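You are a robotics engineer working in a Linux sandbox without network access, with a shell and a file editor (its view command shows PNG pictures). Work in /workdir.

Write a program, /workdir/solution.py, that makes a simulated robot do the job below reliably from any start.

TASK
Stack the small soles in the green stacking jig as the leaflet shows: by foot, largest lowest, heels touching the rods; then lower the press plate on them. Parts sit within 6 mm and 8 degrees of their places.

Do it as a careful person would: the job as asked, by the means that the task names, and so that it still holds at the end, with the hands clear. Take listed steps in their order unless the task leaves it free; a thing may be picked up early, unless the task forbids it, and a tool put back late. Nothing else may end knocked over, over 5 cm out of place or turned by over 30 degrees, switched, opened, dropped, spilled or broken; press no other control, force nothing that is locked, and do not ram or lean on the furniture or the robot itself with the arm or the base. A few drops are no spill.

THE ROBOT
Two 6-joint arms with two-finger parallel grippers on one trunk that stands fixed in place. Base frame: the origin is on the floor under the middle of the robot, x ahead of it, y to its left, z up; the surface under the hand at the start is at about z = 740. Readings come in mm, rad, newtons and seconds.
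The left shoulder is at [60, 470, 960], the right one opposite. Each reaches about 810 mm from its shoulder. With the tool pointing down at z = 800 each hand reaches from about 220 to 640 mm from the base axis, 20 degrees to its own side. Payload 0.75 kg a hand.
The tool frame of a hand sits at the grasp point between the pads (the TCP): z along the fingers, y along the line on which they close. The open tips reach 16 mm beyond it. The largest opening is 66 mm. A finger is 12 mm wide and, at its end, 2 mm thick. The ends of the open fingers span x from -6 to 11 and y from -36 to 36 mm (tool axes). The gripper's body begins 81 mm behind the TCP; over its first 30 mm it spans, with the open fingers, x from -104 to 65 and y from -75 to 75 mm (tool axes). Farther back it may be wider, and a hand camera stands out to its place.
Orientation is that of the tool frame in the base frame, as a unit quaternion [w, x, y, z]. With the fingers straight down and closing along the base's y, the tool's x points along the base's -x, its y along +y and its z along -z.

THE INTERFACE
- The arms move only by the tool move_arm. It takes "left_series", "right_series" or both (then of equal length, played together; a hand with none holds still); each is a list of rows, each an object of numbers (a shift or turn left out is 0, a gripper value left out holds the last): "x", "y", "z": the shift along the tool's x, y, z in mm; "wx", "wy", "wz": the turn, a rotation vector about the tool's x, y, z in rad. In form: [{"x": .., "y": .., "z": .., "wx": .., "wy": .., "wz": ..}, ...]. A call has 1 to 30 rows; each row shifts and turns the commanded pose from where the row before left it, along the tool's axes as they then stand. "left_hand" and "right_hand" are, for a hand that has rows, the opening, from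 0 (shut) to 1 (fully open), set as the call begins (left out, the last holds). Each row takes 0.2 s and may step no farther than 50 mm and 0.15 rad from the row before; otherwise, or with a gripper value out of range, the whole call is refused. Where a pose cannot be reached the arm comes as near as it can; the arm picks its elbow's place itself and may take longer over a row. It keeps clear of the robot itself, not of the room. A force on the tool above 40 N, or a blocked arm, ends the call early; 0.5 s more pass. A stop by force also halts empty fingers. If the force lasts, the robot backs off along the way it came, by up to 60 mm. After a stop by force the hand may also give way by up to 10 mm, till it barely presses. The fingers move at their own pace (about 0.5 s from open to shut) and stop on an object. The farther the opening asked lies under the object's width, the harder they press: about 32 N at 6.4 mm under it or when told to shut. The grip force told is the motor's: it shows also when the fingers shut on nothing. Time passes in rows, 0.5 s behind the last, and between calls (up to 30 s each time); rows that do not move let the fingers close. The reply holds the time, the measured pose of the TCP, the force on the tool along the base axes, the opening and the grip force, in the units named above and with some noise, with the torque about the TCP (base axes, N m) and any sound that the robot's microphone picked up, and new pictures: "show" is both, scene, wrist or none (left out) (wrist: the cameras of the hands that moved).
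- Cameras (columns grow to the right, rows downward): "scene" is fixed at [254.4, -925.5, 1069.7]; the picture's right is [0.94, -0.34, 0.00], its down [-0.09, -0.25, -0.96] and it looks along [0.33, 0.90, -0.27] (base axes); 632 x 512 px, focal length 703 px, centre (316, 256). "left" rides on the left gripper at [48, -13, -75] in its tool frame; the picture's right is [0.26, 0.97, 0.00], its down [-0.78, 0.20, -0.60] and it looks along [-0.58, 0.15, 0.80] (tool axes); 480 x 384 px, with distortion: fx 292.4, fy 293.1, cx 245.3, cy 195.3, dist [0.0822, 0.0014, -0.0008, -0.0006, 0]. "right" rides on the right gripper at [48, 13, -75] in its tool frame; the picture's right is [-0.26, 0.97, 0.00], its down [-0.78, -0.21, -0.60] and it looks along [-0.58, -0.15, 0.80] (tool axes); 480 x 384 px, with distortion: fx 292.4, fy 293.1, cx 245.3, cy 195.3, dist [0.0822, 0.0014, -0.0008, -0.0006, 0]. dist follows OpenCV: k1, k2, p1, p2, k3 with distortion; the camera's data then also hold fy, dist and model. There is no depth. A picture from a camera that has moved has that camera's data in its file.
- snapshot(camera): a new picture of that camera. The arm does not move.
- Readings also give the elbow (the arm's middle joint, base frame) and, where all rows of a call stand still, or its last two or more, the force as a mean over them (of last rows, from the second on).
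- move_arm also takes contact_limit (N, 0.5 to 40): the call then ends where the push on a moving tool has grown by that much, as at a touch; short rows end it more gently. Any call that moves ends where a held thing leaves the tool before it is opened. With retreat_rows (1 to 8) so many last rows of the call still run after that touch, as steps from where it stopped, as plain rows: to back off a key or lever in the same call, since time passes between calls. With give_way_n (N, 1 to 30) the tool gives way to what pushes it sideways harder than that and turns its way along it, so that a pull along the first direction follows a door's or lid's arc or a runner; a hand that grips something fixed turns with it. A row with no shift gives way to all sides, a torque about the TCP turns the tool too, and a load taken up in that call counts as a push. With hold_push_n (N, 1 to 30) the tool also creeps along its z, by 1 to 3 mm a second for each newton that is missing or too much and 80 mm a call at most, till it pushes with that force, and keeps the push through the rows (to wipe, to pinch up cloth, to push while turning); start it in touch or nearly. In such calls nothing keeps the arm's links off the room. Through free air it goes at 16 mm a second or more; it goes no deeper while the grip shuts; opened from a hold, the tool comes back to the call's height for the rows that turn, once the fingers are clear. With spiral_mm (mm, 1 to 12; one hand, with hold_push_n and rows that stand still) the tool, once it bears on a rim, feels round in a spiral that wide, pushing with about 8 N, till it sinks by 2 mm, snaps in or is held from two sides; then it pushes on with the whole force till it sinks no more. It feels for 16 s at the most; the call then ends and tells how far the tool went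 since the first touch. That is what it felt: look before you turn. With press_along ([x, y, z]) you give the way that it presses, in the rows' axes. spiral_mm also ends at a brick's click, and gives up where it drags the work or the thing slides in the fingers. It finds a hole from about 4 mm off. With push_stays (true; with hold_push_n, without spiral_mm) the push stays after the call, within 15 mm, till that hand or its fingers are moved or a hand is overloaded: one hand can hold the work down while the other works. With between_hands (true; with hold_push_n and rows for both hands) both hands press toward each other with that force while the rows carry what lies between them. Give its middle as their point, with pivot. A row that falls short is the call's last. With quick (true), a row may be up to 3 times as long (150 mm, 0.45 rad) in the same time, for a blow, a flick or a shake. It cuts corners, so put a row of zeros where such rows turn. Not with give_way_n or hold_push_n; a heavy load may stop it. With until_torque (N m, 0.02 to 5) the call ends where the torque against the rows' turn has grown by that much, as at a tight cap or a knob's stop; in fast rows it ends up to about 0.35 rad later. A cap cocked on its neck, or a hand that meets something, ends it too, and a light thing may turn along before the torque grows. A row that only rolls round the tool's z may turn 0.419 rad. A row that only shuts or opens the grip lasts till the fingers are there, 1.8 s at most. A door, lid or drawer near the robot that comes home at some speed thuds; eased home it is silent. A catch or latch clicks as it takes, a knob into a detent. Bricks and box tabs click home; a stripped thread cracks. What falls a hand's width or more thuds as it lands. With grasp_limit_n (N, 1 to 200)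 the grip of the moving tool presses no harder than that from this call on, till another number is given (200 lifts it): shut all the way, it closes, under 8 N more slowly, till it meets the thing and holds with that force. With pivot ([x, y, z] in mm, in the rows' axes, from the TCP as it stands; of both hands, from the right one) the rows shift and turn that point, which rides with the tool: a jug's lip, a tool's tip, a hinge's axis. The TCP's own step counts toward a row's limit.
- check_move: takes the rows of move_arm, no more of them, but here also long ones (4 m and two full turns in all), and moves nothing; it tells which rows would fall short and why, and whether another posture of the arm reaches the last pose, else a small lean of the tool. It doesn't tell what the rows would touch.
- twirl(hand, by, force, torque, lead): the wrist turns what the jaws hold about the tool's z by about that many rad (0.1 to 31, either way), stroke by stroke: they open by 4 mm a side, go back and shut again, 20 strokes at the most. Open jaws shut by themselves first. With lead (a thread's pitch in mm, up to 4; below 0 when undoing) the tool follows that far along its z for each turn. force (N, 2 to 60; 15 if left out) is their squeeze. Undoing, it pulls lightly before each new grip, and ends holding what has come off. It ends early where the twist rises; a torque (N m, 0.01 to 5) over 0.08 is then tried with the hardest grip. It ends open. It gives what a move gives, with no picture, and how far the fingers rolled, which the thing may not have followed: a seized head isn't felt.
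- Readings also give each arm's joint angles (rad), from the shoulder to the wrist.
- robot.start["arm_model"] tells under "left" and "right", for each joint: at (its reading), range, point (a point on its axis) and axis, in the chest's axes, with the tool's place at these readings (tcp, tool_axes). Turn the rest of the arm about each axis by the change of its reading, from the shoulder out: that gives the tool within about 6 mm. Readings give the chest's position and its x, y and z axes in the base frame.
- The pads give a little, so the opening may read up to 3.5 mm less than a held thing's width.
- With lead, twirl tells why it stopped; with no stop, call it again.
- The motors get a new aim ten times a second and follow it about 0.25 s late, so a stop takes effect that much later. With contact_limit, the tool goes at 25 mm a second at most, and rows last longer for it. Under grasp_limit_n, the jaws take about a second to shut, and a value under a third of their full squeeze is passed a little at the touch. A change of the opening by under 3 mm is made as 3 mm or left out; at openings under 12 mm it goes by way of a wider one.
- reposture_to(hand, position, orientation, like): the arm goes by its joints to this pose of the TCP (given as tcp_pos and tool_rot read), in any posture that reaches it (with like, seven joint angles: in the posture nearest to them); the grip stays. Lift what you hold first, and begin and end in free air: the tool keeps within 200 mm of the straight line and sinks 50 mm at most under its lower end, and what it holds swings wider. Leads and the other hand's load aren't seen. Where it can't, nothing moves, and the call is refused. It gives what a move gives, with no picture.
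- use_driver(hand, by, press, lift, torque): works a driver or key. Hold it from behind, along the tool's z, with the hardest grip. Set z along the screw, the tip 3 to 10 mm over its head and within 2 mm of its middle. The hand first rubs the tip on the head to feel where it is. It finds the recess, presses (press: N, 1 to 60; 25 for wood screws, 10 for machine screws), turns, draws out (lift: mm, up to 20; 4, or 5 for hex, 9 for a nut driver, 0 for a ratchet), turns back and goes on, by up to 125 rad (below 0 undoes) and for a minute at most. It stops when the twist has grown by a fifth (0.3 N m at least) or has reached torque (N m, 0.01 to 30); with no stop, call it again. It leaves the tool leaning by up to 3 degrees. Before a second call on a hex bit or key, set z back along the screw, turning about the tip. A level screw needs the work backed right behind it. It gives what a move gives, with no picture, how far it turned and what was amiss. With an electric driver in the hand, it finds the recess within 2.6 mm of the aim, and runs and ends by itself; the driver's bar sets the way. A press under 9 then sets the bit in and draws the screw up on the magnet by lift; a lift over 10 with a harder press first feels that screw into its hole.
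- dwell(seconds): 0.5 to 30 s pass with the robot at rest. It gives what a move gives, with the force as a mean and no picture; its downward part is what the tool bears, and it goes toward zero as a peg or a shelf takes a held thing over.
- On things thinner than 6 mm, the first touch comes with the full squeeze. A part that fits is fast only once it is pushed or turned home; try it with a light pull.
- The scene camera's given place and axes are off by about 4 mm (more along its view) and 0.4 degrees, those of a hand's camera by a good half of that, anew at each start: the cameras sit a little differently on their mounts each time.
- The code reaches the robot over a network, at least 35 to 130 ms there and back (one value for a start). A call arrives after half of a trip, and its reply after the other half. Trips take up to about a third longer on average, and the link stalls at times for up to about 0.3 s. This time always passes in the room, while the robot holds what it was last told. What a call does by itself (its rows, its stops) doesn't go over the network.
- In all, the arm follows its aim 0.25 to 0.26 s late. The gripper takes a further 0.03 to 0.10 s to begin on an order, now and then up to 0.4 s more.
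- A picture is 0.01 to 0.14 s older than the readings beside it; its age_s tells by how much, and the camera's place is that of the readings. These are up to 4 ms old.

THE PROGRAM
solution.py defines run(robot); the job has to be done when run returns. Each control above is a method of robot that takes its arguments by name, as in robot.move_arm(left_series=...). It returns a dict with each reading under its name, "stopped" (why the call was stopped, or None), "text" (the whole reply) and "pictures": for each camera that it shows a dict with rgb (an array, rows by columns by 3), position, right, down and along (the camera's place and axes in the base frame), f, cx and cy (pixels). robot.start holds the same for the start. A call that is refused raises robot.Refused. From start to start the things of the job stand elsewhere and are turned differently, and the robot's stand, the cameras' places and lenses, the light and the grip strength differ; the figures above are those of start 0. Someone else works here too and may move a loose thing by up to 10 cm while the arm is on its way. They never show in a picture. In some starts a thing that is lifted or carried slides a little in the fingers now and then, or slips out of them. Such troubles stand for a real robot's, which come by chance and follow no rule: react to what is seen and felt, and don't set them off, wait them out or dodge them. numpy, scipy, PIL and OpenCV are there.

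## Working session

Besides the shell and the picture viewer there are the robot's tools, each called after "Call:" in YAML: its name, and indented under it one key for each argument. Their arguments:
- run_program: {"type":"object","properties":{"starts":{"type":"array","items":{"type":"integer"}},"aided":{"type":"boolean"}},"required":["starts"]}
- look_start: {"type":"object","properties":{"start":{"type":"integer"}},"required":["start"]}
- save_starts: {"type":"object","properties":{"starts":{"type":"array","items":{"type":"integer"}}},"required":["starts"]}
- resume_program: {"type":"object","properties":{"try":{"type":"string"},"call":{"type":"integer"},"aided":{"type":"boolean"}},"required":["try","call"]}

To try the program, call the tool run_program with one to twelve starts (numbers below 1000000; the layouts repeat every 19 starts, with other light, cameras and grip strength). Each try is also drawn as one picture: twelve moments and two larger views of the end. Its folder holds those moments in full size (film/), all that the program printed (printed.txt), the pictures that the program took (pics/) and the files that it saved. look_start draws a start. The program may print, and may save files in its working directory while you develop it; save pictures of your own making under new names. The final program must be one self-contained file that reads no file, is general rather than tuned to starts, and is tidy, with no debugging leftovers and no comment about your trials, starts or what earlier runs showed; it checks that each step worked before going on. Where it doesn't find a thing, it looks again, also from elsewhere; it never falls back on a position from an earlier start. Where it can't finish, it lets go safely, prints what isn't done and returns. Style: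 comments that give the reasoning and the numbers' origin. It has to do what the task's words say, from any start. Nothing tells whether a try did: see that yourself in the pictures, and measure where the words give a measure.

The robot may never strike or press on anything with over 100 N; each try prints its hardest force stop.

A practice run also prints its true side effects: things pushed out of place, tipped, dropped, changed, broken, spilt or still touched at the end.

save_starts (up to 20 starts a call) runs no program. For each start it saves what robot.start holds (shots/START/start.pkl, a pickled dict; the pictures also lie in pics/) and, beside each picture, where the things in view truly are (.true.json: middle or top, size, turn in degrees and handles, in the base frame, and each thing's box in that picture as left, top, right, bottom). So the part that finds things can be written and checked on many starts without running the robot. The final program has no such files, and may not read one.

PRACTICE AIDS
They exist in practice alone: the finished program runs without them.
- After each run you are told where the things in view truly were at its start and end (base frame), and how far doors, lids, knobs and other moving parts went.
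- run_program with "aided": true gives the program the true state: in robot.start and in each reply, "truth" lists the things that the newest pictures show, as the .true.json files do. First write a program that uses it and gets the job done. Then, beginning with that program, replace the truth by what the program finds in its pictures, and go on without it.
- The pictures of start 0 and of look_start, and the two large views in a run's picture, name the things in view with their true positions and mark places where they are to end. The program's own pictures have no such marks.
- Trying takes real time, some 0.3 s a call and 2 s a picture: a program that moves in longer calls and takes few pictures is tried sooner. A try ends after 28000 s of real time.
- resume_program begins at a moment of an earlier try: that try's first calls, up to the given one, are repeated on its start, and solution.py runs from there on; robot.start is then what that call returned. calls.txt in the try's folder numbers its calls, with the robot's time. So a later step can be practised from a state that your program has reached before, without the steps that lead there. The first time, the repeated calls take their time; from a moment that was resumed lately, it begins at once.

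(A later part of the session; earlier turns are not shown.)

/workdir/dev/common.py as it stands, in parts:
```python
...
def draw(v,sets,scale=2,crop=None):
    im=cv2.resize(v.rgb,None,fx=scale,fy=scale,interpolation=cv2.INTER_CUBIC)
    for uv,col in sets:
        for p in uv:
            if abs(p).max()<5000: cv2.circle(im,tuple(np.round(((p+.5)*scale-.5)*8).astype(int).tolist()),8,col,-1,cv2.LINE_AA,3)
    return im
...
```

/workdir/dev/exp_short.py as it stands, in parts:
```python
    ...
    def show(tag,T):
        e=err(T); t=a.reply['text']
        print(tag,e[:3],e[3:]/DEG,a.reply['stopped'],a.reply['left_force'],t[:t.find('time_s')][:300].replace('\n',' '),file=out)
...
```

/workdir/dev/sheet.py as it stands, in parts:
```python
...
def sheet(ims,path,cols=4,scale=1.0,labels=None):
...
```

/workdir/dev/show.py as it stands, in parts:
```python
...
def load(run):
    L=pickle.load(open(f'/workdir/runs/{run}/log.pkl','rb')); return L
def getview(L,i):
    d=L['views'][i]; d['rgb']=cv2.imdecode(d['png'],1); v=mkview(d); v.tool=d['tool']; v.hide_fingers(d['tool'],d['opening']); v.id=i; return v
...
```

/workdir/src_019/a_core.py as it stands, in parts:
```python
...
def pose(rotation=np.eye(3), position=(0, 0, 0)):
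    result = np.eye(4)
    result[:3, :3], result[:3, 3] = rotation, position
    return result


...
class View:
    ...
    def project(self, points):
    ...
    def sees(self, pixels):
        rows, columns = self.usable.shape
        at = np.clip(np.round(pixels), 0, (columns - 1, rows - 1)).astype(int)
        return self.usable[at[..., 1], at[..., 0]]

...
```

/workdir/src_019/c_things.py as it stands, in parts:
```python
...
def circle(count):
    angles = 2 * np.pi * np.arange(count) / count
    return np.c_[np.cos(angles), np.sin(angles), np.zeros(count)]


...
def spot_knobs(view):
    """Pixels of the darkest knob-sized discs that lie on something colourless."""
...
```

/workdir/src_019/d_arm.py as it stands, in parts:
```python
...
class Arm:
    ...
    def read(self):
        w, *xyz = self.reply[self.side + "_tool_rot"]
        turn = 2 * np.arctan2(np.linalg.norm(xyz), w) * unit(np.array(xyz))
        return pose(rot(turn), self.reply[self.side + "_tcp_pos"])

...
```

```bash
cd /workdir && cat src/f_job.py
```

```text
# ---------------------------------------------------------------- the job

# Places to look at, the likeliest first: the boards beside the jig, the table before it, then all round.
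SURVEY = [(x, side * y) for x, y in ((0, 230), (-130, 270), (0, 380), (-170, 70), (0, 50), (-150, 430),
                                     (130, 350), (0, 520), (-150, 560), (150, 500)) for side in (1, -1)]


class Job:
    def __init__(self, robot):
        self.robot = robot
        self.arms = [Arm(robot, side) for side in ("left", "right")]
        self.soles = [Sole(colour, foot) for colour in SIZES for foot in (1, -1)]
        self.plate = Plate()
        self.things = self.soles + [self.plate]
        self.jig = np.eye(4)          # all poses stay in the frame in which the jig first stood
        self.found_jig = self.ready = False
        self.out = list(self.arms)    # the arms that are not parked
        self.hints = []               # places where something showed that needs a closer look
        self.vacated = []             # level places from which a sole was taken
        self.carries = dict.fromkeys(self.things, 0)
        self.load = None              # the thing in the hand,
        self.grasp = self.held = None  # how it was taken, and its pose in the tool's frame

    # -- getting about

    def obstacles(self, but=None):
        return np.concatenate([apply(self.jig, JIG_BODY), LEAFLET] + [
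            apply(thing.pose, thing.body) for thing in self.things if thing.pose is not None and thing is not but])

    def park(self, arm):
        rest = arm.base @ pose(DOWN, (280, 420 * arm.sign, 1020))
        arm.move(*route(arm, arm.tool(), rest, self.obstacles()), pace=45)
        self.out.remove(arm)

    def travel(self, arm, goal):
        """Only one arm is out at a time."""
        for other in [other for other in self.out if other is not arm]:
            self.park(other)
        self.out = [arm]
        arm.move(*route(arm, arm.tool(), goal, self.obstacles(self.load), self.load, self.held),
                 pace=25 if self.load else 40)

    def look_at(self, points, distance, arm=None, avoid=()):
        """Looks with the arm that is out, unless the other one is much nearer."""
        if arm is None:
            arm = min(self.arms, key=lambda arm: np.linalg.norm(apply(arm.base, arm.shoulder) - points.mean(0))
                      - 150 * (arm in self.out))
        if arm.opening() < WIDEST - 4:
            arm.grip(WIDEST)
        self.travel(arm, viewpoint(arm, points, distance, self.obstacles(), avoid))
        return arm.look()

    # -- the jig and the arms' errors

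    def find_jig(self):
        def pictures():
            yield View(self.robot.start["pictures"]["scene"])
            for arm in self.arms:
                yield arm.view_of(self.robot.start["pictures"][arm.side])
            for arm in self.arms:
                for y, yaw in ((250, 0), (100, -45), (250, 45)):
                    arm.move(pose(rot(yaw * arm.sign * DEG * Z) @ DOWN, (330, y * arm.sign, 1050)))
                    yield arm.look()
                arm.move(pose(DOWN, (280, 420 * arm.sign, 1050)))

        for view in pictures():
            rough = spot_jig(view, JIG_HEIGHT, (450, 0), (250, 350), np.arange(0, 360, 4) * DEG)
            fit = Fit(match_lines, [view], rough, (0.05, 0.05, 0.1, 20, 20, 10), (10, 8, 6, 4, 3, 2, 2))
            if fit.share > 0.65 and fit.count > 70:
                for arm in self.arms:
                    arm.base = inv(flat_pose(*fit.pose[:2, 3], JIG_HEIGHT, yaw_of(fit.pose)))
                self.found_jig = True
                return
        raise Trouble("the jig is not to be seen")

    def calibrate(self, arm):
        """Each picture of the jig's print tells where the camera truly is. Six from different
        postures bring the hand from some 15 mm and 5 degrees to under 1 mm and 0.1 degrees."""
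        postures = []
        for distance in (330, 290, 250) * 4:
            if len(arm.sightings) == 6:
                return
            view = self.look_at(LINE_POINTS[::6], distance, arm, postures)
            postures.append(view.joints)
            rough = spot_jig(view, 0, (0, 0), (60, 60), np.arange(-10, 11, 2) * DEG)
            fit = Fit(match_lines, [view], rough, [0.1] * 3 + [20] * 3, (10, 8, 6, 4, 3, 2, 2), pivot=view.pose)
            if fit.share > 0.7 and fit.count > 100:
                arm.calibrate(view, inv(fit.pose) @ view.pose, fit.information)
        if len(arm.sightings) < 4:
            raise Trouble(f"the {arm.side} hand's camera does not show the jig clearly")

    def over_jig(self, thing):
        return thing.pose is not None and np.any(np.all(
            np.abs(apply(inv(self.jig) @ thing.pose, thing.outline)[:, :2]) < JIG_HALF - 10, axis=1))

    def follow_jig(self, view):
        """The jig stands loose. Where it has shifted, its places and what is stacked in it go along."""
        def fit_in(view, start):
            for thing in filter(self.over_jig, self.things):
                view.hide(apply(thing.pose, thing.body), 1)
            fit = Fit(match_lines, [view], start, (1e-3, 1e-3, 0.03, 5, 5, 0.5), (8, 5, 3, 2, 2))
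            return fit.pose if fit.share > 0.7 and fit.count > 25 else None

        found = fit_in(view, self.jig)
        if found is None:
            view = self.look_at(apply(self.jig, LINE_POINTS[::6]), 330)
            rough = spot_jig(view, 0, self.jig[:2, 3], (120, 120), yaw_of(self.jig) + np.arange(-30, 31, 2) * DEG)
            found = fit_in(view, self.jig)
            found = fit_in(view, rough) if found is None else found
        if found is None:
            raise Trouble("the jig does not show clearly")
        moved = flat_pose(*found[:2, 3], 0, yaw_of(found)) @ inv(self.jig)
        self.jig = moved @ self.jig
        for thing in self.things:
            thing.goal = moved @ thing.goal
            if thing.stacked:
                thing.pose = moved @ thing.pose

    # -- finding the parts

    def note(self, view):
        """Takes in the parts that a picture shows where none was known to be."""
        def known(thing, pixel):
            if thing.pose is None:
                return False
            mark = apply(thing.pose, thing.mark)
            return np.linalg.norm(view.on_plane(pixel, mark[2])[0] - mark) < DOT_RADIUS

        for colour, pixel in spot_dots(view):
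            pair = [sole for sole in self.soles if sole.colour == colour]
            if any(known(sole, pixel) for sole in pair):
                continue
            (other, _), (fit, sole) = sorted(((search(sole, view, pixel), sole) for sole in pair),
                                             key=lambda found: found[0].score)
            if fit.share < 0.7 or not lies_plausibly(sole, fit.pose):
                continue
            # The feet differ by the bend of the toe, so most of the outline has to show.
            if fit.score > max(70, other.score + 20):
                sole.pose, sole.stacked = fit.pose, False
            else:
                self.hints.append(apply(fit.pose, sole.edge[::4]))
        for pixel in spot_knobs(view):
            if not known(self.plate, pixel):
                fit = search(self.plate, view, pixel)
                if fit.share > 0.8 and fit.count > 90 and lies_plausibly(self.plate, fit.pose):
                    self.plate.pose, self.plate.stacked = fit.pose, False
                elif fit.share > 0.8 and fit.count > 30:
                    self.hints.append(apply(fit.pose, self.plate.edge[::3]))

    def survey(self, wanted, first=()):
        """Looks round, at the places in `first` to begin with, until all these things are found."""
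        def missing():
            return [thing for thing in wanted if thing.pose is None]

        first, places = list(first), list(SURVEY)
        while missing() and places:
            if first:
                place = first.pop(0)
            else:
                # Of the likeliest places left, one on the side of the arm that is out saves a change of arms.
                place = max(places[:5], key=lambda place: self.out[0].sign * place[1] > 0)
                places.remove(place)
            self.hints = []
            try:
                self.note(self.look_at((*place, 10) + 110 * circle(16), 330))
                for hint in self.hints[:3]:
                    if missing():
                        self.note(self.look_at(hint, 230))
            except Trouble as trouble:
                print(trouble)
        return not missing()

    def track(self, thing, view, close):
        fit = refit(thing, view, thing.pose, CLOSE_UP if close else SEEN_BEFORE)
        if not close:
            fit = levelled(thing, view, fit)
        if fit.share > 0.7 and fit.count > 25:
            thing.pose = fit.pose
            return True
        return False

    def seek(self, thing, last):
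        """Finds a thing again that fell or was moved from that place."""
        thing.pose = None
        if not self.survey([thing], [last[:2] + step for step in ((0, 0), (0, 100), (0, -100))]):
            raise Trouble(f"the {thing.name} is not to be found")

    def inspect(self, thing):
        """Measures where a thing lies now."""
        if thing.pose is None:
            self.seek(thing, thing.goal[:3, 3])
        for _ in range(3):
            view = self.look_at(apply(thing.pose, thing.edge[::3]), 210)
            self.note(view)
            if self.track(thing, view, close=False):
                if thing is not self.plate and self.over_jig(thing):
                    self.follow_jig(view)
                return
            self.seek(thing, thing.pose[:3, 3])
        raise Trouble(f"the {thing.name} does not show clearly")

    # -- handling

    def pick(self, arm, thing, grasp, roll):
        def target(above):
            return arm.leaned(shifted(rolled(thing, thing.pose, roll) @ grasp.tool, above * Z))

        self.travel(arm, target(60))
        arm.grip(grasp.opening)
        # The last look is from where the tips are just above the thing.
        for _ in range(2):
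            if not self.track(thing, arm.look(), close=True):
                raise Trouble(f"the {thing.name} is no longer where it was")
            arm.move(target(24), pace=15, leeway=CLOSE)
            arm.settle(target(24), 1.5)
        arm.move(target(0), pace=10, leeway=CLOSE)
        arm.settle(target(0), 2, tries=2)
        self.load, self.grasp, self.held = thing, grasp, inv(grasp.tool)
        arm.grip(0)
        if not thing.pinch(self.held, arm.opening()):
            raise Trouble(f"the fingers did not close on the {thing.name}")
        if thing is not self.plate and tilt_of(thing.pose) < 3 * DEG and thing.pose[2, 3] < 0 and abs(thing.pose[1, 3]) > SHELF[1, 1]:
            self.vacated.append(flat_pose(*thing.pose[:3, 3], yaw_of(thing.pose)))
        arm.move(target(45), pace=12)

    def regard(self, arm):
        """Measures how the load sits in the hand; false if the picture does not tell."""
        view = arm.look()
        fit = find_in_hand(self.load, view, self.held, arm.opening())
        if fit.share > 0.7:
            self.held = inv(view.tool) @ fit.pose
        return fit.share > 0.7

    def rating(self, arm, spot):
        """The cost of putting the load at that spot as it is held, and the tool's pose for it."""
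        grasp = Grasp(inv(self.held), self.grasp.opening, arm.opening(), 0)
        cost, roll = rate(arm, self.load, [grasp], spot, self.obstacles(self.load))
        return cost[0], rolled(self.load, spot, roll[0]) @ grasp.tool

    def aim(self, arm, spot, look=True):
        if look and not self.regard(arm):
            raise Trouble(f"the {self.load.name} does not show well in the hand")
        cost, tool = self.rating(arm, spot)
        if not np.isfinite(cost):
            raise Trouble(f"the {self.load.name} cannot be put there as it is held")
        return tool

    def let_go(self, arm, spot, way=RETREAT * Z):
        self.load.pose, self.load.squash, self.load = spot, 1.0, None
        arm.grip(self.grasp.opening)
        tool = arm.tool()
        arm.move(*(arm.leaned(shifted(tool, shift)) for shift in way), pace=15)

    def lay(self, arm, spot):
        """Puts the load down on the table or a board."""
        self.travel(arm, arm.leaned(shifted(self.aim(arm, spot, look=False), 30 * Z)))
        self.regard(arm)
        target = self.aim(arm, spot, look=False)
        arm.move(shifted(target, 10 * Z), pace=12, leeway=CLOSE)
        arm.move(shifted(target, -2 * Z), pace=6, learn=False)
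        self.let_go(arm, spot)

    def lay_anywhere(self, arm):
        spots = list(free_spots(self.load, self.obstacles(self.load), self.vacated))
        if not spots:
            raise Trouble(f"there is no room to put the {self.load.name} down")
        here = arm.tool()[:3, 3]
        self.lay(arm, min(spots, key=lambda found: self.rating(arm, found[0])[0] + found[1]
                          + np.linalg.norm(found[0][:3, 3] - here) / 30)[0])

    def stack(self, arm):
        """Comes in from the toe's side, 7 mm above the stack.

        The squeezed heel goes 3 mm deeper between the rods than it can stay; as it swells on being
        let go, it bears on both and centres itself.
        """
        spot = self.load.goal
        ahead = spot[:3, 0]
        self.travel(arm, arm.leaned(shifted(self.aim(arm, spot, look=False), 25 * ahead + 25 * Z)))
        for _ in range(4):
            near = arm.leaned(shifted(self.aim(arm, spot), -3 * ahead + 7 * Z))
            if arm.miss(near) < 2.5:
                break
            arm.move(near, pace=10, leeway=CLOSE)
            arm.settle(near, 1.5)
        arm.move(shifted(near, -8 * Z), pace=4, learn=False)
        self.let_go(arm, spot, RETREAT @ spot[:3, :3].T)

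    def thread(self, arm):
        """Lowers the plate over the rods. Its holes have 1 mm of play, and the rods' tips catch 2 mm more.

        A joint that turns back sticks at first, which throws the hand aside. So the plate comes
        from well above, in short moves of which each corrects the one before.
        """
        spot = self.plate.goal
        rise = ROD_TOP - spot[2, 3]

        def at(height):
            return arm.leaned(shifted(target, (rise + height) * Z))

        target = self.aim(arm, spot, look=False)
        self.travel(arm, at(30))
        for _ in range(4):
            target = self.aim(arm, spot)
            for height in (22, 16, 11, 7, 3):
                arm.move(at(height), pace=4, leeway=CLOSE)
            arm.move(at(-11), pace=3, learn=False)
            self.regard(arm)
            if apply(arm.tool() @ self.held, Plate.HOLES)[:, 2].max() < ROD_TOP - 3:
                arm.move(at(-rise - 3), pace=3, learn=False)
                self.let_go(arm, spot)
                return
            arm.move(at(30), pace=8)
        raise Trouble("the plate does not go over the rods")

    def carry(self, thing, aside=False):
        """Takes a thing to its place, or one step nearer to it; with `aside`, out of the way."""
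        self.carries[thing] += 1
        arm, grasp, roll, spot = plan(thing, self.arms, self.obstacles(thing), self.vacated, aside)
        # Should this come to nothing, another grasp is tried next.
        grasp.cost += 3
        self.pick(arm, thing, grasp, roll)
        if not self.regard(arm) or not np.isfinite(self.rating(arm, spot)[0]):
            self.lay_anywhere(arm)
        elif spot is not thing.goal:
            self.lay(arm, spot)
            grasp.cost -= 3
        elif thing is self.plate:
            self.thread(arm)
        else:
            self.stack(arm)

    def recover(self):
        """After a trouble: lifts the hand clear, and puts the load down or finds where it fell."""
        arm, thing = self.out[0], self.load
        here = arm.tool()[:3, 3]
        if np.all(np.abs(here[:2] - self.jig[:2, 3]) < JIG_HALF + 70):
            # The top sole of each stack may have been struck, and is checked again.
            for stack in (self.soles[0::2], self.soles[1::2]):
                if not any(self.over_jig(sole) for sole in stack if not sole.stacked and sole is not thing):
                    for sole in [sole for sole in stack if sole.stacked][-1:]:
                        sole.stacked = False
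        if thing:
            arm.grip(0)
            if not thing.pinch(self.held, arm.opening()):
                thing.pose, thing.squash, self.load = None, 1.0, None
                arm.grip(self.grasp.opening)
        # After a stop the arm first sags; the trim learns that on the way up.
        for rise in (25, 25) if here[2] < 170 else (0,):
            arm.move(arm.leaned(shifted(arm.tool(), rise * Z)), pace=15, leeway=np.inf)
        if self.load:
            self.regard(arm)
            self.lay_anywhere(arm)
        elif thing:
            self.seek(thing, here)

    # -- the order of work

    def seated(self, thing):
        """Within about half of what the task allows, or three quarters after several tries."""
        off, share = inv(thing.goal) @ thing.pose, 0.5 if self.carries[thing] < 4 else 0.75
        return (np.linalg.norm(off[:2, 3]) < 6 * share and abs(yaw_of(off)) < 8 * DEG * share
                and abs(off[2, 3]) < 5 and tilt_of(off) < 4 * DEG)

    def in_the_way(self, thing):
        """The highest part that lies on this one or, astray, over the jig."""
        def covers(other):
            outline = apply(thing.pose, thing.outline)[:, :2].astype(np.float32)
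            return other.pose[2, 3] > thing.pose[2, 3] + 4 and any(
                cv2.pointPolygonTest(outline, point, True) > 3 for point in apply(other.pose, other.body)[:, :2].tolist())

        def astray(other):
            return self.over_jig(other) and not self.seated(other) and not (
                self.over_jig(thing) and (self.seated(thing) or thing.pose[2, 3] > other.pose[2, 3]))

        others = [other for other in self.things if other is not thing and other.pose is not None and not other.stacked]
        return max((other for other in others if covers(other) or astray(other)),
                   key=lambda other: other.pose[2, 3], default=None)

    def advance(self, thing):
        """One step toward having the thing in its place."""
        other = None if thing.pose is None else self.in_the_way(thing)
        self.inspect(other or thing)
        if other is not self.in_the_way(thing):
            return
        if other:
            self.carry(other, aside=True)
        elif self.seated(thing):
            thing.stacked = True
        else:
            self.carry(thing)

    def prepare(self):
        if not self.found_jig:
            self.find_jig()
        for arm in self.arms:
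            self.calibrate(arm)
        self.survey(self.things)
        self.ready = True

    def todo(self):
        return [thing for thing in self.things if not thing.stacked]

    def work(self):
        """A clean job takes some 25 steps and two carries a part; the limits end a hopeless one."""
        troubles, shaken = 0, False
        for _ in range(150):
            if not self.todo() or troubles > 20 or max(self.carries.values()) > 10:
                return
            try:
                if shaken:
                    self.recover()
                    shaken = False
                elif not self.ready:
                    self.prepare()
                else:
                    self.advance(self.todo()[0])
            except Trouble as trouble:
                print(trouble)
                troubles, shaken = troubles + 1, True

    def withdraw(self):
        """Ends with empty hands, well away from the work."""
        for arm in list(self.out):
            # A load for which no free spot serves goes back where it came from, or is let go at last.
            ways = [self.lay_anywhere, lambda arm: self.lay(arm, self.load.pose), lambda arm: self.let_go(arm, None)]
            for _ in range(5):
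                try:
                    if self.load:
                        ways.pop(0)(arm)
                    self.park(arm)
                    break
                except Trouble as trouble:
                    print(trouble)


def run(robot):
    job = Job(robot)
    job.work()
    job.withdraw()
    if job.todo():
        print("Not done. Not in place:", ", ".join(thing.name for thing in job.todo()))
    else:
        print("The soles are stacked and the press plate lies on them.")
```

```bash
cd /workdir && cat dev/harness.py dev/sum.py dev/show.py dev/ed.py dev/rolls.py; ls dev
```

```text
# ======== development harness (never part of the final file)
import pickle, sys, time, traceback
LOG = []; _views = []; _truth = {}
class _Spy:
    def __init__(s, robot): s._r = robot; s.n = 0; s.start = robot.start; s.Refused = robot.Refused; s.t = 0; s.keep(robot.start)
    def keep(s, r):
        s.truth = {t['name']: t for t in (r.get('truth') or [])}; _truth.update(s.truth); s.t = r.get('time_s', s.t)
    def __getattr__(s, k):
        f = getattr(s._r, k)
        def g(**kw):
            r = f(**kw); s.n += 1; s.keep(r)
            if k != 'snapshot':
                side = 'left' if 'left_series' in kw else 'right'
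                LOG.append(dict(k='call', n=s.n, t=s.t, name=k, side=side, stopped=r.get('stopped'), force=r.get(side + '_force'), opening=r.get(side + '_opening'), text=r['text'] if r.get('stopped') or 'thud' in r['text'] or 'sound' in r['text'].lower() else None))
            return r
        return g
def _say(*a):
    with open('trace.txt', 'a') as f: print('%3d %5.0f' % (SPY.n, SPY.t), *a, file=f)
def _p(p): return 'None' if p is None else '(%.1f %.1f %.1f y%.1f r%.1f p%.1f)' % (*p[:3, 3], yaw_of(p) / DEG, np.arcsin(p[2, 1]) / DEG, -np.arcsin(p[2, 0]) / DEG)
def _tr(thing):
    t = SPY.truth.get(thing.name); j = _truth.get('stacking jig')
    if not t or not j: return ''
    c = np.array(t['centre']) - np.r_[j['centre'][:2], 754]
    return 'true(%.0f %.0f %.1f y%.0f t%s)' % (c[0], c[1], c[2] - (17 if isinstance(thing, Plate) else 9.5), wrap((t['yaw'] - j['yaw']) * DEG) / DEG, t.get('tilt'))
_view_of = Arm.view_of
def view_of(s, picture):
    v = _view_of(s, picture); v.id = len(_views); v.n = SPY.n
    _views.append(dict(png=cv2.imencode('.png', v.rgb)[1], focal=v.focal, centre=v.centre, dist=v.dist, pose=v.pose, tool=v.tool, joints=v.joints, side=s.side, opening=s.opening(), mount=s.camera_mount(s.errors), n=SPY.n, truth=SPY.truth, read=v.read))
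    return v
Arm.view_of = view_of
def _logfit(who, thing, view, start, f):
    name = thing.name if thing else 'jig'
    LOG.append(dict(k='fit', who=who, name=name, view=getattr(view, 'id', None), start=start, pose=f.pose, share=f.share, count=f.count, score=f.score))
    if who != 'search' or f.share > .6: _say('   fit', who, name, 'v%s' % getattr(view, 'id', None), 'n%d s%.2f sc%.0f' % (f.count, f.share, f.score), _p(f.pose), 'd' + _p(inv(start) @ f.pose), _tr(thing) if thing else '')
_fit = Fit.__init__
def fit_init(s, match, views, start, *a, **k):
    _fit(s, match, views, start, *a, **k)
    if match is match_lines: _logfit(sys._getframe(1).f_code.co_name, None, views[-1], start, s)
Fit.__init__ = fit_init
_refit, _levelled, _search = refit, levelled, search
def refit(thing, view, start, *a):
    f = _refit(thing, view, start, *a); who = sys._getframe(1).f_code.co_name
    if who not in ('levelled', 'fit_from'): _logfit(who, thing, view, start, f)
    return f
def levelled(thing, view, fit):
    f = _levelled(thing, view, fit); who = sys._getframe(1).f_code.co_name
    if who != 'search' and f is not fit: _logfit('level', thing, view, fit.pose, f)
    return f
def search(thing, view, *a):
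    f = _search(thing, view, *a); _logfit('search', thing, view, f.pose, f); return f
_fih = find_in_hand
def find_in_hand(thing, view, held, *a):
    f = _fih(thing, view, held, *a); _logfit('regard', thing, view, view.tool @ held, f); return f
_jinit = Job.__init__
def jinit(s, r):
    global JOB
    JOB = s; _jinit(s, r)
Job.__init__ = jinit
STATES = {}
def _state():
    j = JOB; ix = lambda t: None if t is None else j.things.index(t)
    STATES[SPY.n] = dict(arms=[{k: getattr(a, k) for k in ('base', 'errors', 'command', 'trim', 'heading', 'reply')} for a in j.arms],
        things=[{k: getattr(t, k) for k in ('pose', 'stacked', 'squash', 'goal') if hasattr(t, k)} for t in j.things], out=[j.arms.index(a) for a in j.out],
        load=ix(j.load), held=j.held, grasp=j.grasp and dict(j.grasp.__dict__), jig=j.jig, vacated=list(j.vacated))
    for a in STATES[SPY.n]['arms']: a['reply'] = {k: v for k, v in a['reply'].items() if k not in ('pictures', 'text', 'truth')}
def _restore(robot, name, call):
    L = pickle.load(open('/workdir/runs/%s/log.pkl' % name, 'rb')); st = L['states'][max(k for k in L['states'] if k <= call)]
    robot.start = L['start']; robot.n = call; robot.keep(L['start']); j = Job(robot)
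    for a, d in zip(j.arms, st['arms']): a.__dict__.update(d)
    for t, d in zip(j.things, st['things']): t.__dict__.update(d)
    j.out = [j.arms[k] for k in st['out']]; j.load = None if st['load'] is None else j.things[st['load']]; j.held = st['held']
    j.grasp = st['grasp'] and Grasp(**st['grasp']); j.jig = st['jig']; j.vacated = st['vacated']
    return j
_play = Arm.play
def play(s, commands, **k):
    before = s.read()
    try: _play(s, commands, **k)
    finally: LOG.append(dict(k='play', n=SPY.n, side=s.side, before=before, commands=np.array(commands), read=s.read(), options=k, opening=s.opening(), force=s.reply[s.side + '_force'], heading=s.heading.copy())); _state()
Arm.play = play
_move = Arm.move
def move(s, *targets, **k):
    try: _move(s, *targets, **k)
    finally:
        m = s.tool(); T = targets[-1]; _state()
        LOG.append(dict(k='move', n=SPY.n, side=s.side, target=T, tool=m, who=sys._getframe(1).f_code.co_name, trim=s.trim, heading=s.heading))
        _say('      mv', s.side[0], sys._getframe(1).f_code.co_name, np.round(T[:3, 3]), 'miss', np.round(m[:3, 3] - T[:3, 3], 1), np.round(rotvec(m @ inv(T)) / DEG, 1), 'F', s.reply[s.side + '_force'], 'o', s.opening(), 'st%.0f' % s.stretch(T))
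Arm.move = move
_plan = plan
def plan(thing, *a, **k):
    arm, g, roll, spot = r = _plan(thing, *a, **k); z = g.tool[:3, 2]
    _say('PLAN', thing.name, arm.side, 'F' if g.tool[0, 0] > 0 else 'U', 'x%.0f lean%.0f/%.0f roll%.0f' % ((g.tool[:3, 3] + 16 * z)[0], np.arctan2(z[0], -z[2]) / DEG, np.arctan2(z[1], -z[2]) / DEG, roll / DEG), 'goal' if spot is thing.goal else 'relay' + _p(spot))
    return r
_letgo = Job.let_go
def let_go(s, arm, spot, *a):
    p = arm.tool() @ s.held; _say('LETGO', s.load.name, 'goal' if spot is s.load.goal else 'relay', 'None' if spot is None else _p(inv(spot) @ p)); _letgo(s, arm, spot, *a)
Job.let_go = let_go
_adv = Job.advance
def advance(s, thing):
    _adv(s, thing)
    if thing.pose is not None and s.over_jig(thing) and thing.pose is not thing.goal: _say('CHECK', thing.name, 'ok' if thing.stacked else 'BAD', _p(inv(thing.goal) @ thing.pose), 'jig', _p(s.jig))
Job.advance = advance
_tinit = Trouble.__init__
def tinit(s, *a): _tinit(s, *a); _say('TROUBLE', *a)
Trouble.__init__ = tinit
_run = run
def run(robot):
    global SPY
    np.set_printoptions(precision=1, suppress=True, linewidth=170)
    SPY = _Spy(robot); t0 = time.time()
    try: (EXPERIMENT if 'EXPERIMENT' in globals() else _run)(SPY)
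    except BaseException: print(traceback.format_exc()[-900:])
    finally:
        pickle.dump(dict(log=LOG, views=_views, states=STATES, start=dict(SPY.start)), open('log.pkl', 'wb')); print('calls', SPY.n, 'sim', round(SPY.t), 'real', round(time.time() - t0))
#!/usr/bin/env python3
# short summary of runs: plans, troubles, slides, checks
import sys,re,glob
runs=[r.split('/')[-1] for a in sys.argv[1:] for r in sorted(glob.glob(f'/workdir/runs/{a}*'))]
nums=lambda s:[float(x) for x in re.findall(r'-?\d+\.\d',s)]
for run in runs:
    out=[]; roll=''
    for l in open(f'/workdir/runs/{run}/trace.txt'):
        w=l.split()
        if w[2]=='PLAN': out.append('%s%s:%s%s'%(w[3][0],w[4][0].upper(),re.search(r' (left|right) [FU] ',l).group(1)[0],'' if 'goal' in l else '>'))
        if w[2]=='LETGO' and 'goal' in l:
            r=nums(l.split('(')[1])[4]
            if abs(r)>2.5: out[-1]+='r%.0f'%r
        if w[2]=='CHECK':
            d=nums(l.split('(')[1]); out.append('%s(%.0f,%.0f,%.0f°)'%('=' if 'ok' in w else '#%s BAD'%w[0],d[0],d[1],d[3])); j=nums(l.split('jig (')[1])
            if max(map(abs,j))>1.2: out.append('JIG%s'%j[:4])
        if w[2]=='TROUBLE': out.append('[%s %s]'%(w[0],' '.join(w[3:])[:90]))
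        if w[2]=='fit' and w[3]=='regard':
            d=nums(l.split(' d(')[1].split(')')[0]); s=float(re.search(r' s(\d\.\d\d)',l).group(1))
            if max(map(abs,d[:3]))>5 or max(map(abs,d[3:]))>7 or s<.75: out.append('{%s slide %s s%.2f}'%(w[0],' '.join('%.0f'%x for x in d),s))
    print(run,' '.join(out)[:1500])
exec(open('/workdir/dev/common.py').read())
def load(run):
    L=pickle.load(open(f'/workdir/runs/{run}/log.pkl','rb')); return L
def getview(L,i):
    d=L['views'][i]; d['rgb']=cv2.imdecode(d['png'],1); v=mkview(d); v.tool=d['tool']; v.hide_fingers(d['tool'],d['opening']); v.id=i; return v
THINGS={t.name:t for t in [Sole(c,f) for c in SIZES for f in(1,-1)]+[Plate()]}
def truepose(L,i,name):
    T=L['views'][i]['truth']; j=next(v['truth']['stacking jig'] for v in L['views'][i::-1]+L['views'] if 'stacking jig' in v['truth'])
    if name not in T: return None
    t=T[name]; c=np.array(t['centre'])-np.r_[j['centre'][:2],754]
    return flat_pose(c[0],c[1],c[2]-(17 if name=='press plate' else 9.5),(t['yaw']+90)*DEG)
def overlay(L,i,scale=1,gain=1.3):
    v=getview(L,i); sets=[]
    for e in L['log']:
        if e['k']=='fit' and e['view']==i and e['who']!='search' and e['name']!='jig':
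            t=THINGS[e['name']]; t.squash=1
            if e['who']=='regard' and hasattr(t,'walls'): t.pinch(inv(v.tool)@e['start'],v.opening)
            E=t.edge*[1,getattr(t,'squash',1),1]
            sets=[(v.project(apply(e['start'],E)),(0,0,255)),(v.project(apply(e['pose'],E)),(255,0,0))]
    v.rgb=np.clip(v.rgb*gain,0,255).astype(np.uint8)
    return draw(v,sets,scale)
if __name__=='__main__':
    L=load(sys.argv[1]); ids=list(map(int,sys.argv[2:]))
    sheet([overlay(L,i,1.5 if len(ids)<=6 else 1) for i in ids],'/workdir/v/a.png',cols=2 if len(ids)<=4 else 3,labels=ids)
def sub(path, pairs):
    s=open(path).read()
    for a,b in pairs:
        assert s.count(a)==1,(path,a,s.count(a))
        s=s.replace(a,b)
    open(path,'w').write(s)
def between(path,a,b):
    s=open(path).read(); i=s.index(a); return s[i:s.index(b,i)] if b else s[i:]
A,B,C,D,E,F=('/workdir/src/'+n for n in('a_core.py','b_jig.py','c_things.py','d_arm.py','e_plan.py','f_job.py'))
import sys,re,glob,numpy as np
nums=lambda s:[float(x) for x in re.findall(r'-?\d+\.\d',s)]
G={'green':-1.3,'red':-8.8,'blue':-16.6,'yellow':-24.9}
R=[]
for run in [r for a in sys.argv[1:] for r in sorted(glob.glob(f'/workdir/runs/{a}*'))]:
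    let=None
    for l in open(run+'/trace.txt'):
        w=l.split()
        if w[2]=='LETGO': let=(nums(l.split('(')[1]),w[3],w[4]) if 'goal' in l and 'sole' in l else None
        if let and w[2]=='fit' and w[3] in('track','level') and w[4]==let[1] and w[5]==let[2]: p=nums(l.split('(')[1])
        if let and w[2] in('PLAN','CHECK'):
            foot=1 if let[2]=='left' else -1; g=G[let[1].split('-')[0]]
            R.append([foot,list(G).index(let[1].split('-')[0]),*let[0],p[0]-g,p[1]-53.5*foot,p[3]]); let=None
R=np.array(R); R=R[np.argsort(R[:,6])]
np.set_printoptions(precision=1,suppress=True,linewidth=170)
if len(R)<45: print('foot lvl  x y z yaw roll pitch -> x y yaw'); print(R)
for lo,hi in((-20,-10.5),(-10.5,-4.5),(-4.5,-2),(-2,2),(2,4.5),(4.5,20)):
    S=R[(R[:,6]>=lo)&(R[:,6]<hi)]
    if len(S): print(lo,hi,len(S),'letgo',S[:,2:8].mean(0),'final',S[:,8:].mean(0),'sd',S[:,8:].std(0),'max',abs(S[:,8:]).max(0))
for f in(1,-1):
    S=R[(abs(R[:,6])<2.5)&(R[:,0]==f)]; print('foot',f,len(S),S[:,2:8].mean(0),S[:,8:].mean(0),S[:,8:].std(0))
armdata.pkl
armerr.py
armfit.py
armfit2.py
base.py
bench_hand.py
bench_hand2.py
bench_jig.py
cam.py
chain.py
collect1.py
common.py
ed.py
exp_close.py
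exp_close_run.py
exp_fric.py
exp_leaf.py
exp_plate.py
exp_short.py
feas.py
fric.py
fric2.py
fric3.py
harness.py
jig0.pkl
jig1.pkl
jig2.pkl
jig3.pkl
jigba.py
jigba2.py
jigba3.py
plantest.py
rolls.py
sheet.py
show.py
slides.py
solefit.py
sum.py
```

```bash
cd /workdir && cat dev/common.py dev/sheet.py | head -80; grep -n "search press plate\|TROUBLE\|look_at\|travel" runs/019_start23/trace.txt | head -70 | cut -c1-200
```

```text
import sys,pickle; sys.path.insert(0,'/workdir/dev')
from sheet import *
import glob
for f in sorted(glob.glob('/workdir/src/[a-y]_*.py')): exec(compile(open(f).read(),f,'exec'))
np.set_printoptions(precision=2,suppress=True,linewidth=170)
def mkview(d):
    P=d['pose']; v=View(dict(rgb=d['rgb'],f=d['focal'][0],fy=d['focal'][1],cx=d['centre'][0],cy=d['centre'][1],dist=d['dist'],right=P[:3,0],down=P[:3,1],along=P[:3,2],position=P[:3,3]))
    v.d=d; v.side=d.get('side'); v.opening=d.get('opening'); v.mount=d.get('mount'); return v
def darkmask(v):
    dark=(cv2.GaussianBlur(v.rgb.max(2),(0,0),1)<0.3*np.percentile(v.rgb.max(2),80)).astype(np.uint8)
    dark=cv2.morphologyEx(dark,cv2.MORPH_OPEN,np.ones((9,9),np.uint8))
    v.usable&=cv2.dilate(dark,np.ones((9,9),np.uint8))==0
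def draw(v,sets,scale=2,crop=None):
    im=cv2.resize(v.rgb,None,fx=scale,fy=scale,interpolation=cv2.INTER_CUBIC)
    for uv,col in sets:
        for p in uv:
            if abs(p).max()<5000: cv2.circle(im,tuple(np.round(((p+.5)*scale-.5)*8).astype(int).tolist()),8,col,-1,cv2.LINE_AA,3)
    return im
def fingermask(v,side=None,opening=None,mount=None):
    tool=v.pose@inv(v.mount); m=np.zeros(v.usable.shape,np.uint8); o=v.opening/2
    for s in(1,-1):
        P=np.array([[x*w,s*(o+y*t),z] for z,w,t in((16,6,2),(-45,26,24)) for x in(1,-1) for y in(0,1)])
        P=np.concatenate([P[:4]+(P[4:]-P[:4])*t for t in np.linspace(0,1,6)])
        cv2.fillConvexPoly(m,cv2.convexHull(np.clip(v.project(apply(tool,P)),-3000,3000).astype(np.int32)),1)
    v.usable&=cv2.dilate(m,np.ones((15,15),np.uint8))==0
import numpy as np, cv2
def sheet(ims,path,cols=4,scale=1.0,labels=None):
    ims=[cv2.resize(i,None,fx=scale,fy=scale,interpolation=cv2.INTER_AREA if scale<1 else cv2.INTER_CUBIC) if scale!=1 else i.copy() for i in ims]
    h=max(i.shape[0] for i in ims); w=max(i.shape[1] for i in ims)
    rows=(len(ims)+cols-1)//cols
    W=np.zeros((rows*h,cols*w,3),np.uint8)
    for k,i in enumerate(ims):
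        if i.ndim==2: i=np.dstack([i]*3)
        i=np.ascontiguousarray(i)
        cv2.putText(i,str(labels[k] if labels else k),(4,16),0,.5,(255,255,0),1)
        W[k//cols*h:k//cols*h+i.shape[0],k%cols*w:k%cols*w+i.shape[1]]=i
    cv2.imwrite(path,W[...,::-1])
def plot(series,xl,yl,size=(260,220),grid=(5,5),line=False):
    im=np.full((size[1],size[0],3),30,np.uint8); f=lambda x,y:(int((x-xl[0])/(xl[1]-xl[0])*size[0]),int((yl[1]-y)/(yl[1]-yl[0])*size[1]))
    for x in np.arange(np.ceil(xl[0]/grid[0])*grid[0],xl[1],grid[0]): cv2.line(im,f(x,yl[0]),f(x,yl[1]),(60,60,60) if x else (140,140,140))
    for y in np.arange(np.ceil(yl[0]/grid[1])*grid[1],yl[1],grid[1]): cv2.line(im,f(xl[0],y),f(xl[1],y),(60,60,60) if y else (140,140,140))
    for (xs,ys),c in zip(series,[(255,80,80),(80,255,80),(100,150,255),(255,255,80),(255,80,255),(80,255,255)]*5):
        P=[f(x,y) for x,y in zip(xs,ys)]
        for p in P: cv2.circle(im,p,2,c,-1)
        if line: cv2.polylines(im,[np.array(P,np.int32)],False,c)
    cv2.rectangle(im,(0,0),(size[0]-1,size[1]-1),(255,255,255)); return im
3:  2     6       mv l travel [-101.   55.  215.] miss [-1.4  0.9 -4.4] [0.3 0.3 0.1] F [1.1, -1.2, 1.9] o 66.0 st516
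5:  4     8       mv l travel [-57.  -7. 193.] miss [0.3 0.4 0.4] [ 0.2 -0.1  0. ] F [0.0, -0.5, 0.6] o 66.0 st568
7:  7    18       mv l travel [ 17.  46. 154.] miss [-0.   0.  -2.6] [-0.2  0.  -0.2] F [0.7, -0.4, 1.8] o 66.0 st568
9:  9    20       mv l travel [-36.  96. 221.] miss [ 0.6  0.2 -4.6] [ 0.4 -0.   0.1] F [4.7, -4.9, -0.1] o 66.0 st516
11: 11    22       mv l travel [ -6.  65. 193.] miss [-0.4 -2.   1.7] [ 0.1  0.4 -0.2] F [-3.8, 2.2, -0.4] o 66.0 st590
13: 13    25       mv l travel [-22.  78. 142.] miss [ 2.  -1.5  3.4] [-0.3 -0.3 -0.1] F [0.8, -0.2, 2.0] o 66.0 st556
16: 17    37       mv r travel [-84.  -6. 228.] miss [-1.2  1.9 -2.2] [-0.   0.6  0.1] F [0.4, 1.0, 1.6] o 66.0 st477
18: 19    39       mv r travel [-102.   25.  170.] miss [-2.  -0.7 -0.3] [-0.1  0.1 -0.2] F [1.4, -0.1, 2.6] o 66.0 st429
20: 21    41       mv r travel [-37.  59. 144.] miss [2.6 0.5 0.6] [ 0.2 -0.2 -0.1] F [-0.2, 1.3, 1.3] o 66.0 st577
22: 23    46       mv r travel [-56. -21. 236.] miss [ 0.5  0.2 -0.3] [-0.1 -0.2  0.1] F [5.3, 6.2, 0.4] o 66.0 st579
24: 25    48       mv r travel [-65. -58. 184.] miss [ 1.2 -1.  -1.3] [ 0.1  0.1 -0.2] F [1.4, 0.5, 1.2] o 66.0 st489
26: 27    53       mv r travel [ 29. -13. 157.] miss [-1.3 -0.8  0.4] [-0.1 -0.1 -0.1] F [0.1, 1.0, 1.3] o 66.0 st536
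28: 29    57       mv r travel [  33. -260.  246.] miss [0.5 0.1 1.5] [-0.2  0.2  0.2] F [5.3, 1.0, 0.6] o 66.0 st463
33: 31    59       mv r travel [ -51. -284.  236.] miss [ 1.5  2.7 -0.6] [ 0.   0.1 -0.1] F [1.8, 0.1, 2.0] o 66.0 st424
34: 32    59    fit search press plate v13 n88 s0.63 sc45 (-187.3 -259.7 -2.2 y177.8 r-0.0 p0.0) d(0.0 0.0 0.0 y0.0 r-0.0 p-0.0) true(-187 -259 -6.0 y178 t12)
35: 33    61       mv r travel [  21. -421.  246.] miss [ 1.1 -0.9 -0.9] [ 0.1 -0.1  0.3] F [-4.1, -0.6, 0.3] o 66.0 st437
38: 35    65       mv r travel [-116.  -99.  242.] miss [-1.3  0.7 -3.9] [-0.3  0.2 -0.1] F [-1.1, 0.0, 0.9] o 66.0 st417
42: 39    79       mv l travel [-112.  272.  218.] miss [-1.6  0.7  1.3] [-0.1  0.  -0.3] F [0.2, 0.5, 2.2] o 66.0 st474
51: 41    82       mv l travel [ 12. 412. 157.] miss [ 0.5  0.8 -0.4] [0.1 0.  0.1] F [0.8, 0.3, 1.4] o 66.0 st491
55: 43    85       mv l travel [-242.  312.  218.] miss [ 0.5 -1.6  0.6] [-0.1  0.3  0.1] F [2.1, -2.4, 1.2] o 66.0 st370
56: 45    88       mv l travel [-112.  422.  218.] miss [ 1.2  0.8 -1.1] [ 0.1 -0.4 -0.1] F [-4.0, 1.3, -1.0] o 66.0 st407
57: 46    88    fit search press plate v19 n45 s0.65 sc41 (291.9 118.6 -6.1 y77.5 r7.8 p2.2) d(0.0 0.0 0.0 y-0.0 r0.0 p-0.0) true(-187 -259 -6.0 y178 t12)
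58: 47    91       mv l travel [-282.  112.  218.] miss [-3.3 -0.7  0.5] [-0.1  0.3 -0.1] F [-1.3, 4.6, -1.3] o 66.0 st506
61: 49    97       mv l travel [-36.  55. 247.] miss [2.3 1.2 0.8] [-0.2 -0.3 -0.1] F [-1.9, 1.7, 0.7] o 66.0 st553
62: 54   118       mv l travel [-146.  390.  246.] miss [-2.8 -0.4  1.3] [0.  0.4 0.5] F [2.8, -1.1, 1.5] o 66.0 st334
63: 56   121       mv l travel [ 86. 321. 244.] miss [-2.4 -0.1 -4.2] [ 0.5  0.4 -0.3] F [-3.6, 0.9, 0.2] o 66.0 st493
64: 58   124       mv l travel [ 66. 481. 237.] miss [2.4 0.4 3.9] [-0.4 -0.8  0.3] F [-1.3, 0.1, 1.2] o 66.0 st518
65: 60   127       mv l travel [-133.  517.  245.] miss [ 1.2 -1.3 -1.6] [ 0.1  0.4 -0. ] F [2.8, -1.2, 0.8] o 66.0 st316
67: 64   139       mv r travel [-114.  -93.  217.] miss [ 1. -0.  1.] [ 0.2 -0.1  0. ] F [0.6, -0.5, 1.1] o 66.0 st488
68: 66   143       mv r travel [-264. -473.  217.] miss [-1.3  0.4  0.3] [-0.4 -0.1 -0.1] F [2.0, -0.3, 2.1] o 66.0 st284
69: 68   146       mv r travel [  16. -393.  217.] miss [0.9 1.  1.1] [-0.1  0.3  0.2] F [-5.5, 0.5, -2.0] o 66.0 st499
70: 69   146    fit search press plate v28 n37 s0.67 sc31 (306.2 -157.5 -5.3 y-70.8 r-0.6 p12.2) d(0.0 0.0 0.0 y0.0 r0.0 p0.0) true(-187 -259 -6.0 y178 t12)
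71: 70   149       mv r travel [-114. -563.  217.] miss [-1.8 -1.3 -2.5] [ 0.3 -0.3 -0.3] F [4.7, -2.7, 1.6] o 66.0 st421
72: 72   151       mv r travel [-264. -603.  217.] miss [-0.9 -0.1  1.3] [-0.3  0.  -0. ] F [2.2, -3.5, -0.9] o 66.0 st345
74: 73   151 TROUBLE the right arm finds no place to look from
75: 74   156       mv r travel [ 153. -559.  243.] miss [ 1.2  3.3 -0.4] [ 0.2  0.3 -0.1] F [-6.2, 1.9, -2.1] o 66.0 st574
77: 78   168       mv l travel [ 38. 542. 218.] miss [-1.7  1.  -4.5] [0.1 0.5 0. ] F [0.7, -0.2, 2.1] o 66.0 st521
79: 81   174       mv r travel [  26. -214.  136.] miss [ 0.2  0.9 -1. ] [-0.2  0.1 -0. ] F [1.0, 0.7, 1.9] o 66.0 st512
83: 83   179       mv r travel [  -1. -191.   76.] miss [-0.4 -0.5 -0.9] [ 0.2  0.4 -0.2] F [0.9, 1.2, 1.5] o 66.0 st460
92: 94   193       mv r travel [-7. 54. 48.] miss [-2.5  0.6  0.1] [0.  0.1 0. ] F [-0.3, -0.1, 1.2] o 36.4 st595
100:102   203       mv r travel [ 22.  42. 136.] miss [ 1.7 -1.9 -2.1] [-0.2  0.3 -0.4] F [5.2, 5.4, -0.4] o 66.0 st561
106:106   219       mv l travel [  9. 222. 134.] miss [0.5 1.9 0.8] [-0.1 -0.1 -0. ] F [-0.9, -0.1, 1.0] o 66.0 st565
109:108   225       mv l travel [-17. 203.  75.] miss [-2.4  0.4 -0.7] [0.1 0.3 0.3] F [-0.4, 0.7, 0.7] o 66.0 st547
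119:121   250       mv l travel [-192.   27.   38.] miss [-0.7 -0.6  1.5] [ 0.1 -0.  -0. ] F [-1.0, 2.4, 0.9] o 36.7 st572
125:127   258       mv l travel [-202.  -14.  123.] miss [ 0.3  0.6 -1.2] [ 0.2 -0.1 -0.2] F [2.3, -5.7, 0.4] o 65.7 st534
130:130   269       mv r travel [-191.   27.   65.] miss [ 1.6  1.9 -0.6] [-0.   0.   0.1] F [1.7, 1.1, 1.8] o 66.0 st490
138:140   286       mv r travel [ -4. -54.  44.] miss [ 1.3 -0.5  0.5] [ 0.1  0.1 -0.5] F [0.8, 1.0, 0.7] o 36.5 st551
145:147   295       mv r travel [ 18. -60. 137.] miss [-1.2 -1.9 -0.7] [-0.  -0.4 -0.2] F [3.5, 4.0, -0.7] o 66.0 st494
150:149   298       mv r travel [  53. -422.  131.] miss [ 1.7  1.  -0.6] [0.1 0.1 0. ] F [1.0, -1.1, 1.0] o 66.0 st422
154:151   305       mv r travel [  69. -414.   75.] miss [-0.7  0.9  2.4] [ 0.  -0.4  0.5] F [1.6, -0.2, 2.1] o 66.0 st526
164:164   326       mv r travel [-10.  53.  67.] miss [ 3.   1.9 -1.3] [-0.1  0.1  0.2] F [2.2, 2.0, 0.9] o 33.5 st594
171:171   336       mv r travel [ 15.  41. 155.] miss [ 0.   0.5 -0.9] [-0.1  0.1 -0.4] F [6.3, 6.0, 0.1] o 63.6 st560
177:175   350       mv l travel [ 28. 396. 134.] miss [ 0.2 -0.3 -2.3] [ 0.2  0.  -0. ] F [0.0, 0.6, 1.7] o 65.7 st505
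181:177   357       mv l travel [ 58. 396.  73.] miss [ 1.1 -0.2  0.6] [-0.2  0.1  0.1] F [-0.8, -0.3, 1.3] o 65.7 st521
189:187   373       mv l travel [-192.   24.   35.] miss [-1.9  1.3  3.4] [-0.3  0.1 -0.2] F [1.0, -1.5, 1.2] o 33.5 st578
195:193   382       mv l travel [-202.  -14.  123.] miss [-0.4 -0.1 -1.5] [ 0.7  0.1 -0.1] F [3.2, -7.4, -0.5] o 63.6 st534
200:196   394       mv r travel [-191.   22.   65.] miss [ 0.3 -0.7  0.7] [-0.1  0.1  0.2] F [0.8, 1.3, 1.3] o 63.6 st485
208:206   410       mv r travel [-10. -54.  64.] miss [ 1.5 -1.9  3.3] [ 0.3 -0.3 -0. ] F [0.9, 1.5, 1.2] o 33.3 st550
215:213   419       mv r travel [ 11. -60. 156.] miss [ 0.8 -0.5 -0.7] [-0.1  0.  -0.3] F [4.2, 4.6, -0.9] o 63.3 st493
221:217   434       mv l travel [-102.  319.  134.] miss [ 0.7  0.2 -0.6] [ 0.   0.2 -0.6] F [0.9, -0.4, 2.6] o 63.6 st424
225:219   440       mv l travel [-95. 280.  75.] miss [ 1.3 -0.2 -0.4] [-0.1  0.1 -0.1] F [0.2, 0.7, 1.0] o 63.6 st419
233:229   454       mv l travel [-198.   -4.   37.] miss [-1.3  2.5 -3.1] [ 0.7  0.2 -0.2] F [-1.6, 3.3, 1.3] o 30.6 st572
239:236   466       mv l travel [-183.   38.  126.] miss [ 0.3 -0.7 -0.2] [0.  0.  0.1] F [3.4, -7.5, 0.3] o 65.7 st537
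243:240   481       mv r travel [-197.   -9.   66.] miss [-0.6  0.7  0. ] [0.1 0.2 0.1] F [0.8, 1.1, 1.1] o 63.3 st448
252:253   508       mv r travel [-15.  54.  85.] miss [2.6 2.2 5.5] [ 0.5 -0.5 -0.1] F [-2.4, -2.5, 0.6] o 30.6 st595
262:264   522       mv r travel [  8.  41. 174.] miss [ 1.  -0.1 -0.1] [ 0.2 -0.3  0. ] F [5.8, 6.0, 0.2] o 65.7 st560
268:268   537       mv l travel [-177.  241.  138.] miss [-0.3  0.2  0.3] [-0.1  0.  -0. ] F [-0.6, -0.8, 1.5] o 65.7 st421
272:270   543       mv l travel [-161.  274.   74.] miss [ 0.5 -0.1  1.9] [0.1 0.1 0.1] F [0.4, -0.6, 1.8] o 65.7 st392
281:281   557       mv l travel [-198.   23.   37.] miss [-0.8 -1.4  1.1] [ 0.2  0.1 -0.3] F [-0.8, 1.3, 0.6] o 30.4 st575
287:288   568       mv l travel [-202.  -14.  123.] miss [ 0.3 -0.4 -1.2] [0.4 0.3 0.1] F [2.1, -6.4, -0.4] o 66.0 st534
```

```bash
cd /workdir && cat > /tmp/a.py <<'E'
exec(open('/workdir/dev/show.py').read().split("if __name__")[0])
L=load('019_start23')
P=np.array([-187,-259,25.])
ids=[]
for i,d in enumerate(L['views']):
    v=getview(L,i); px=v.project(P); 
    if v.sees(px) and (P-v.pose[:3,3])@v.pose[:3,2]>0: ids.append(i)
print(ids)
ids=ids[:5]+ids[-7:]
ims=[]
for i in ids:
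    v=getview(L,i); ks=list(spot_knobs(v))
    v.rgb=np.clip(v.rgb*1.3,0,255).astype(np.uint8)
    im=draw(v,[],1)
    for k in ks: cv2.circle(im,tuple(np.round(k).astype(int).tolist()),6,(255,0,0),2)
    ims.append(im)
sheet(ims,'/workdir/v/a.png',cols=4,labels=ids,scale=.8)
E
python3 /tmp/a.py
```

```text
[5, 12, 13, 14, 34, 36, 77, 122, 123, 124, 146, 147, 148, 149, 150]
```

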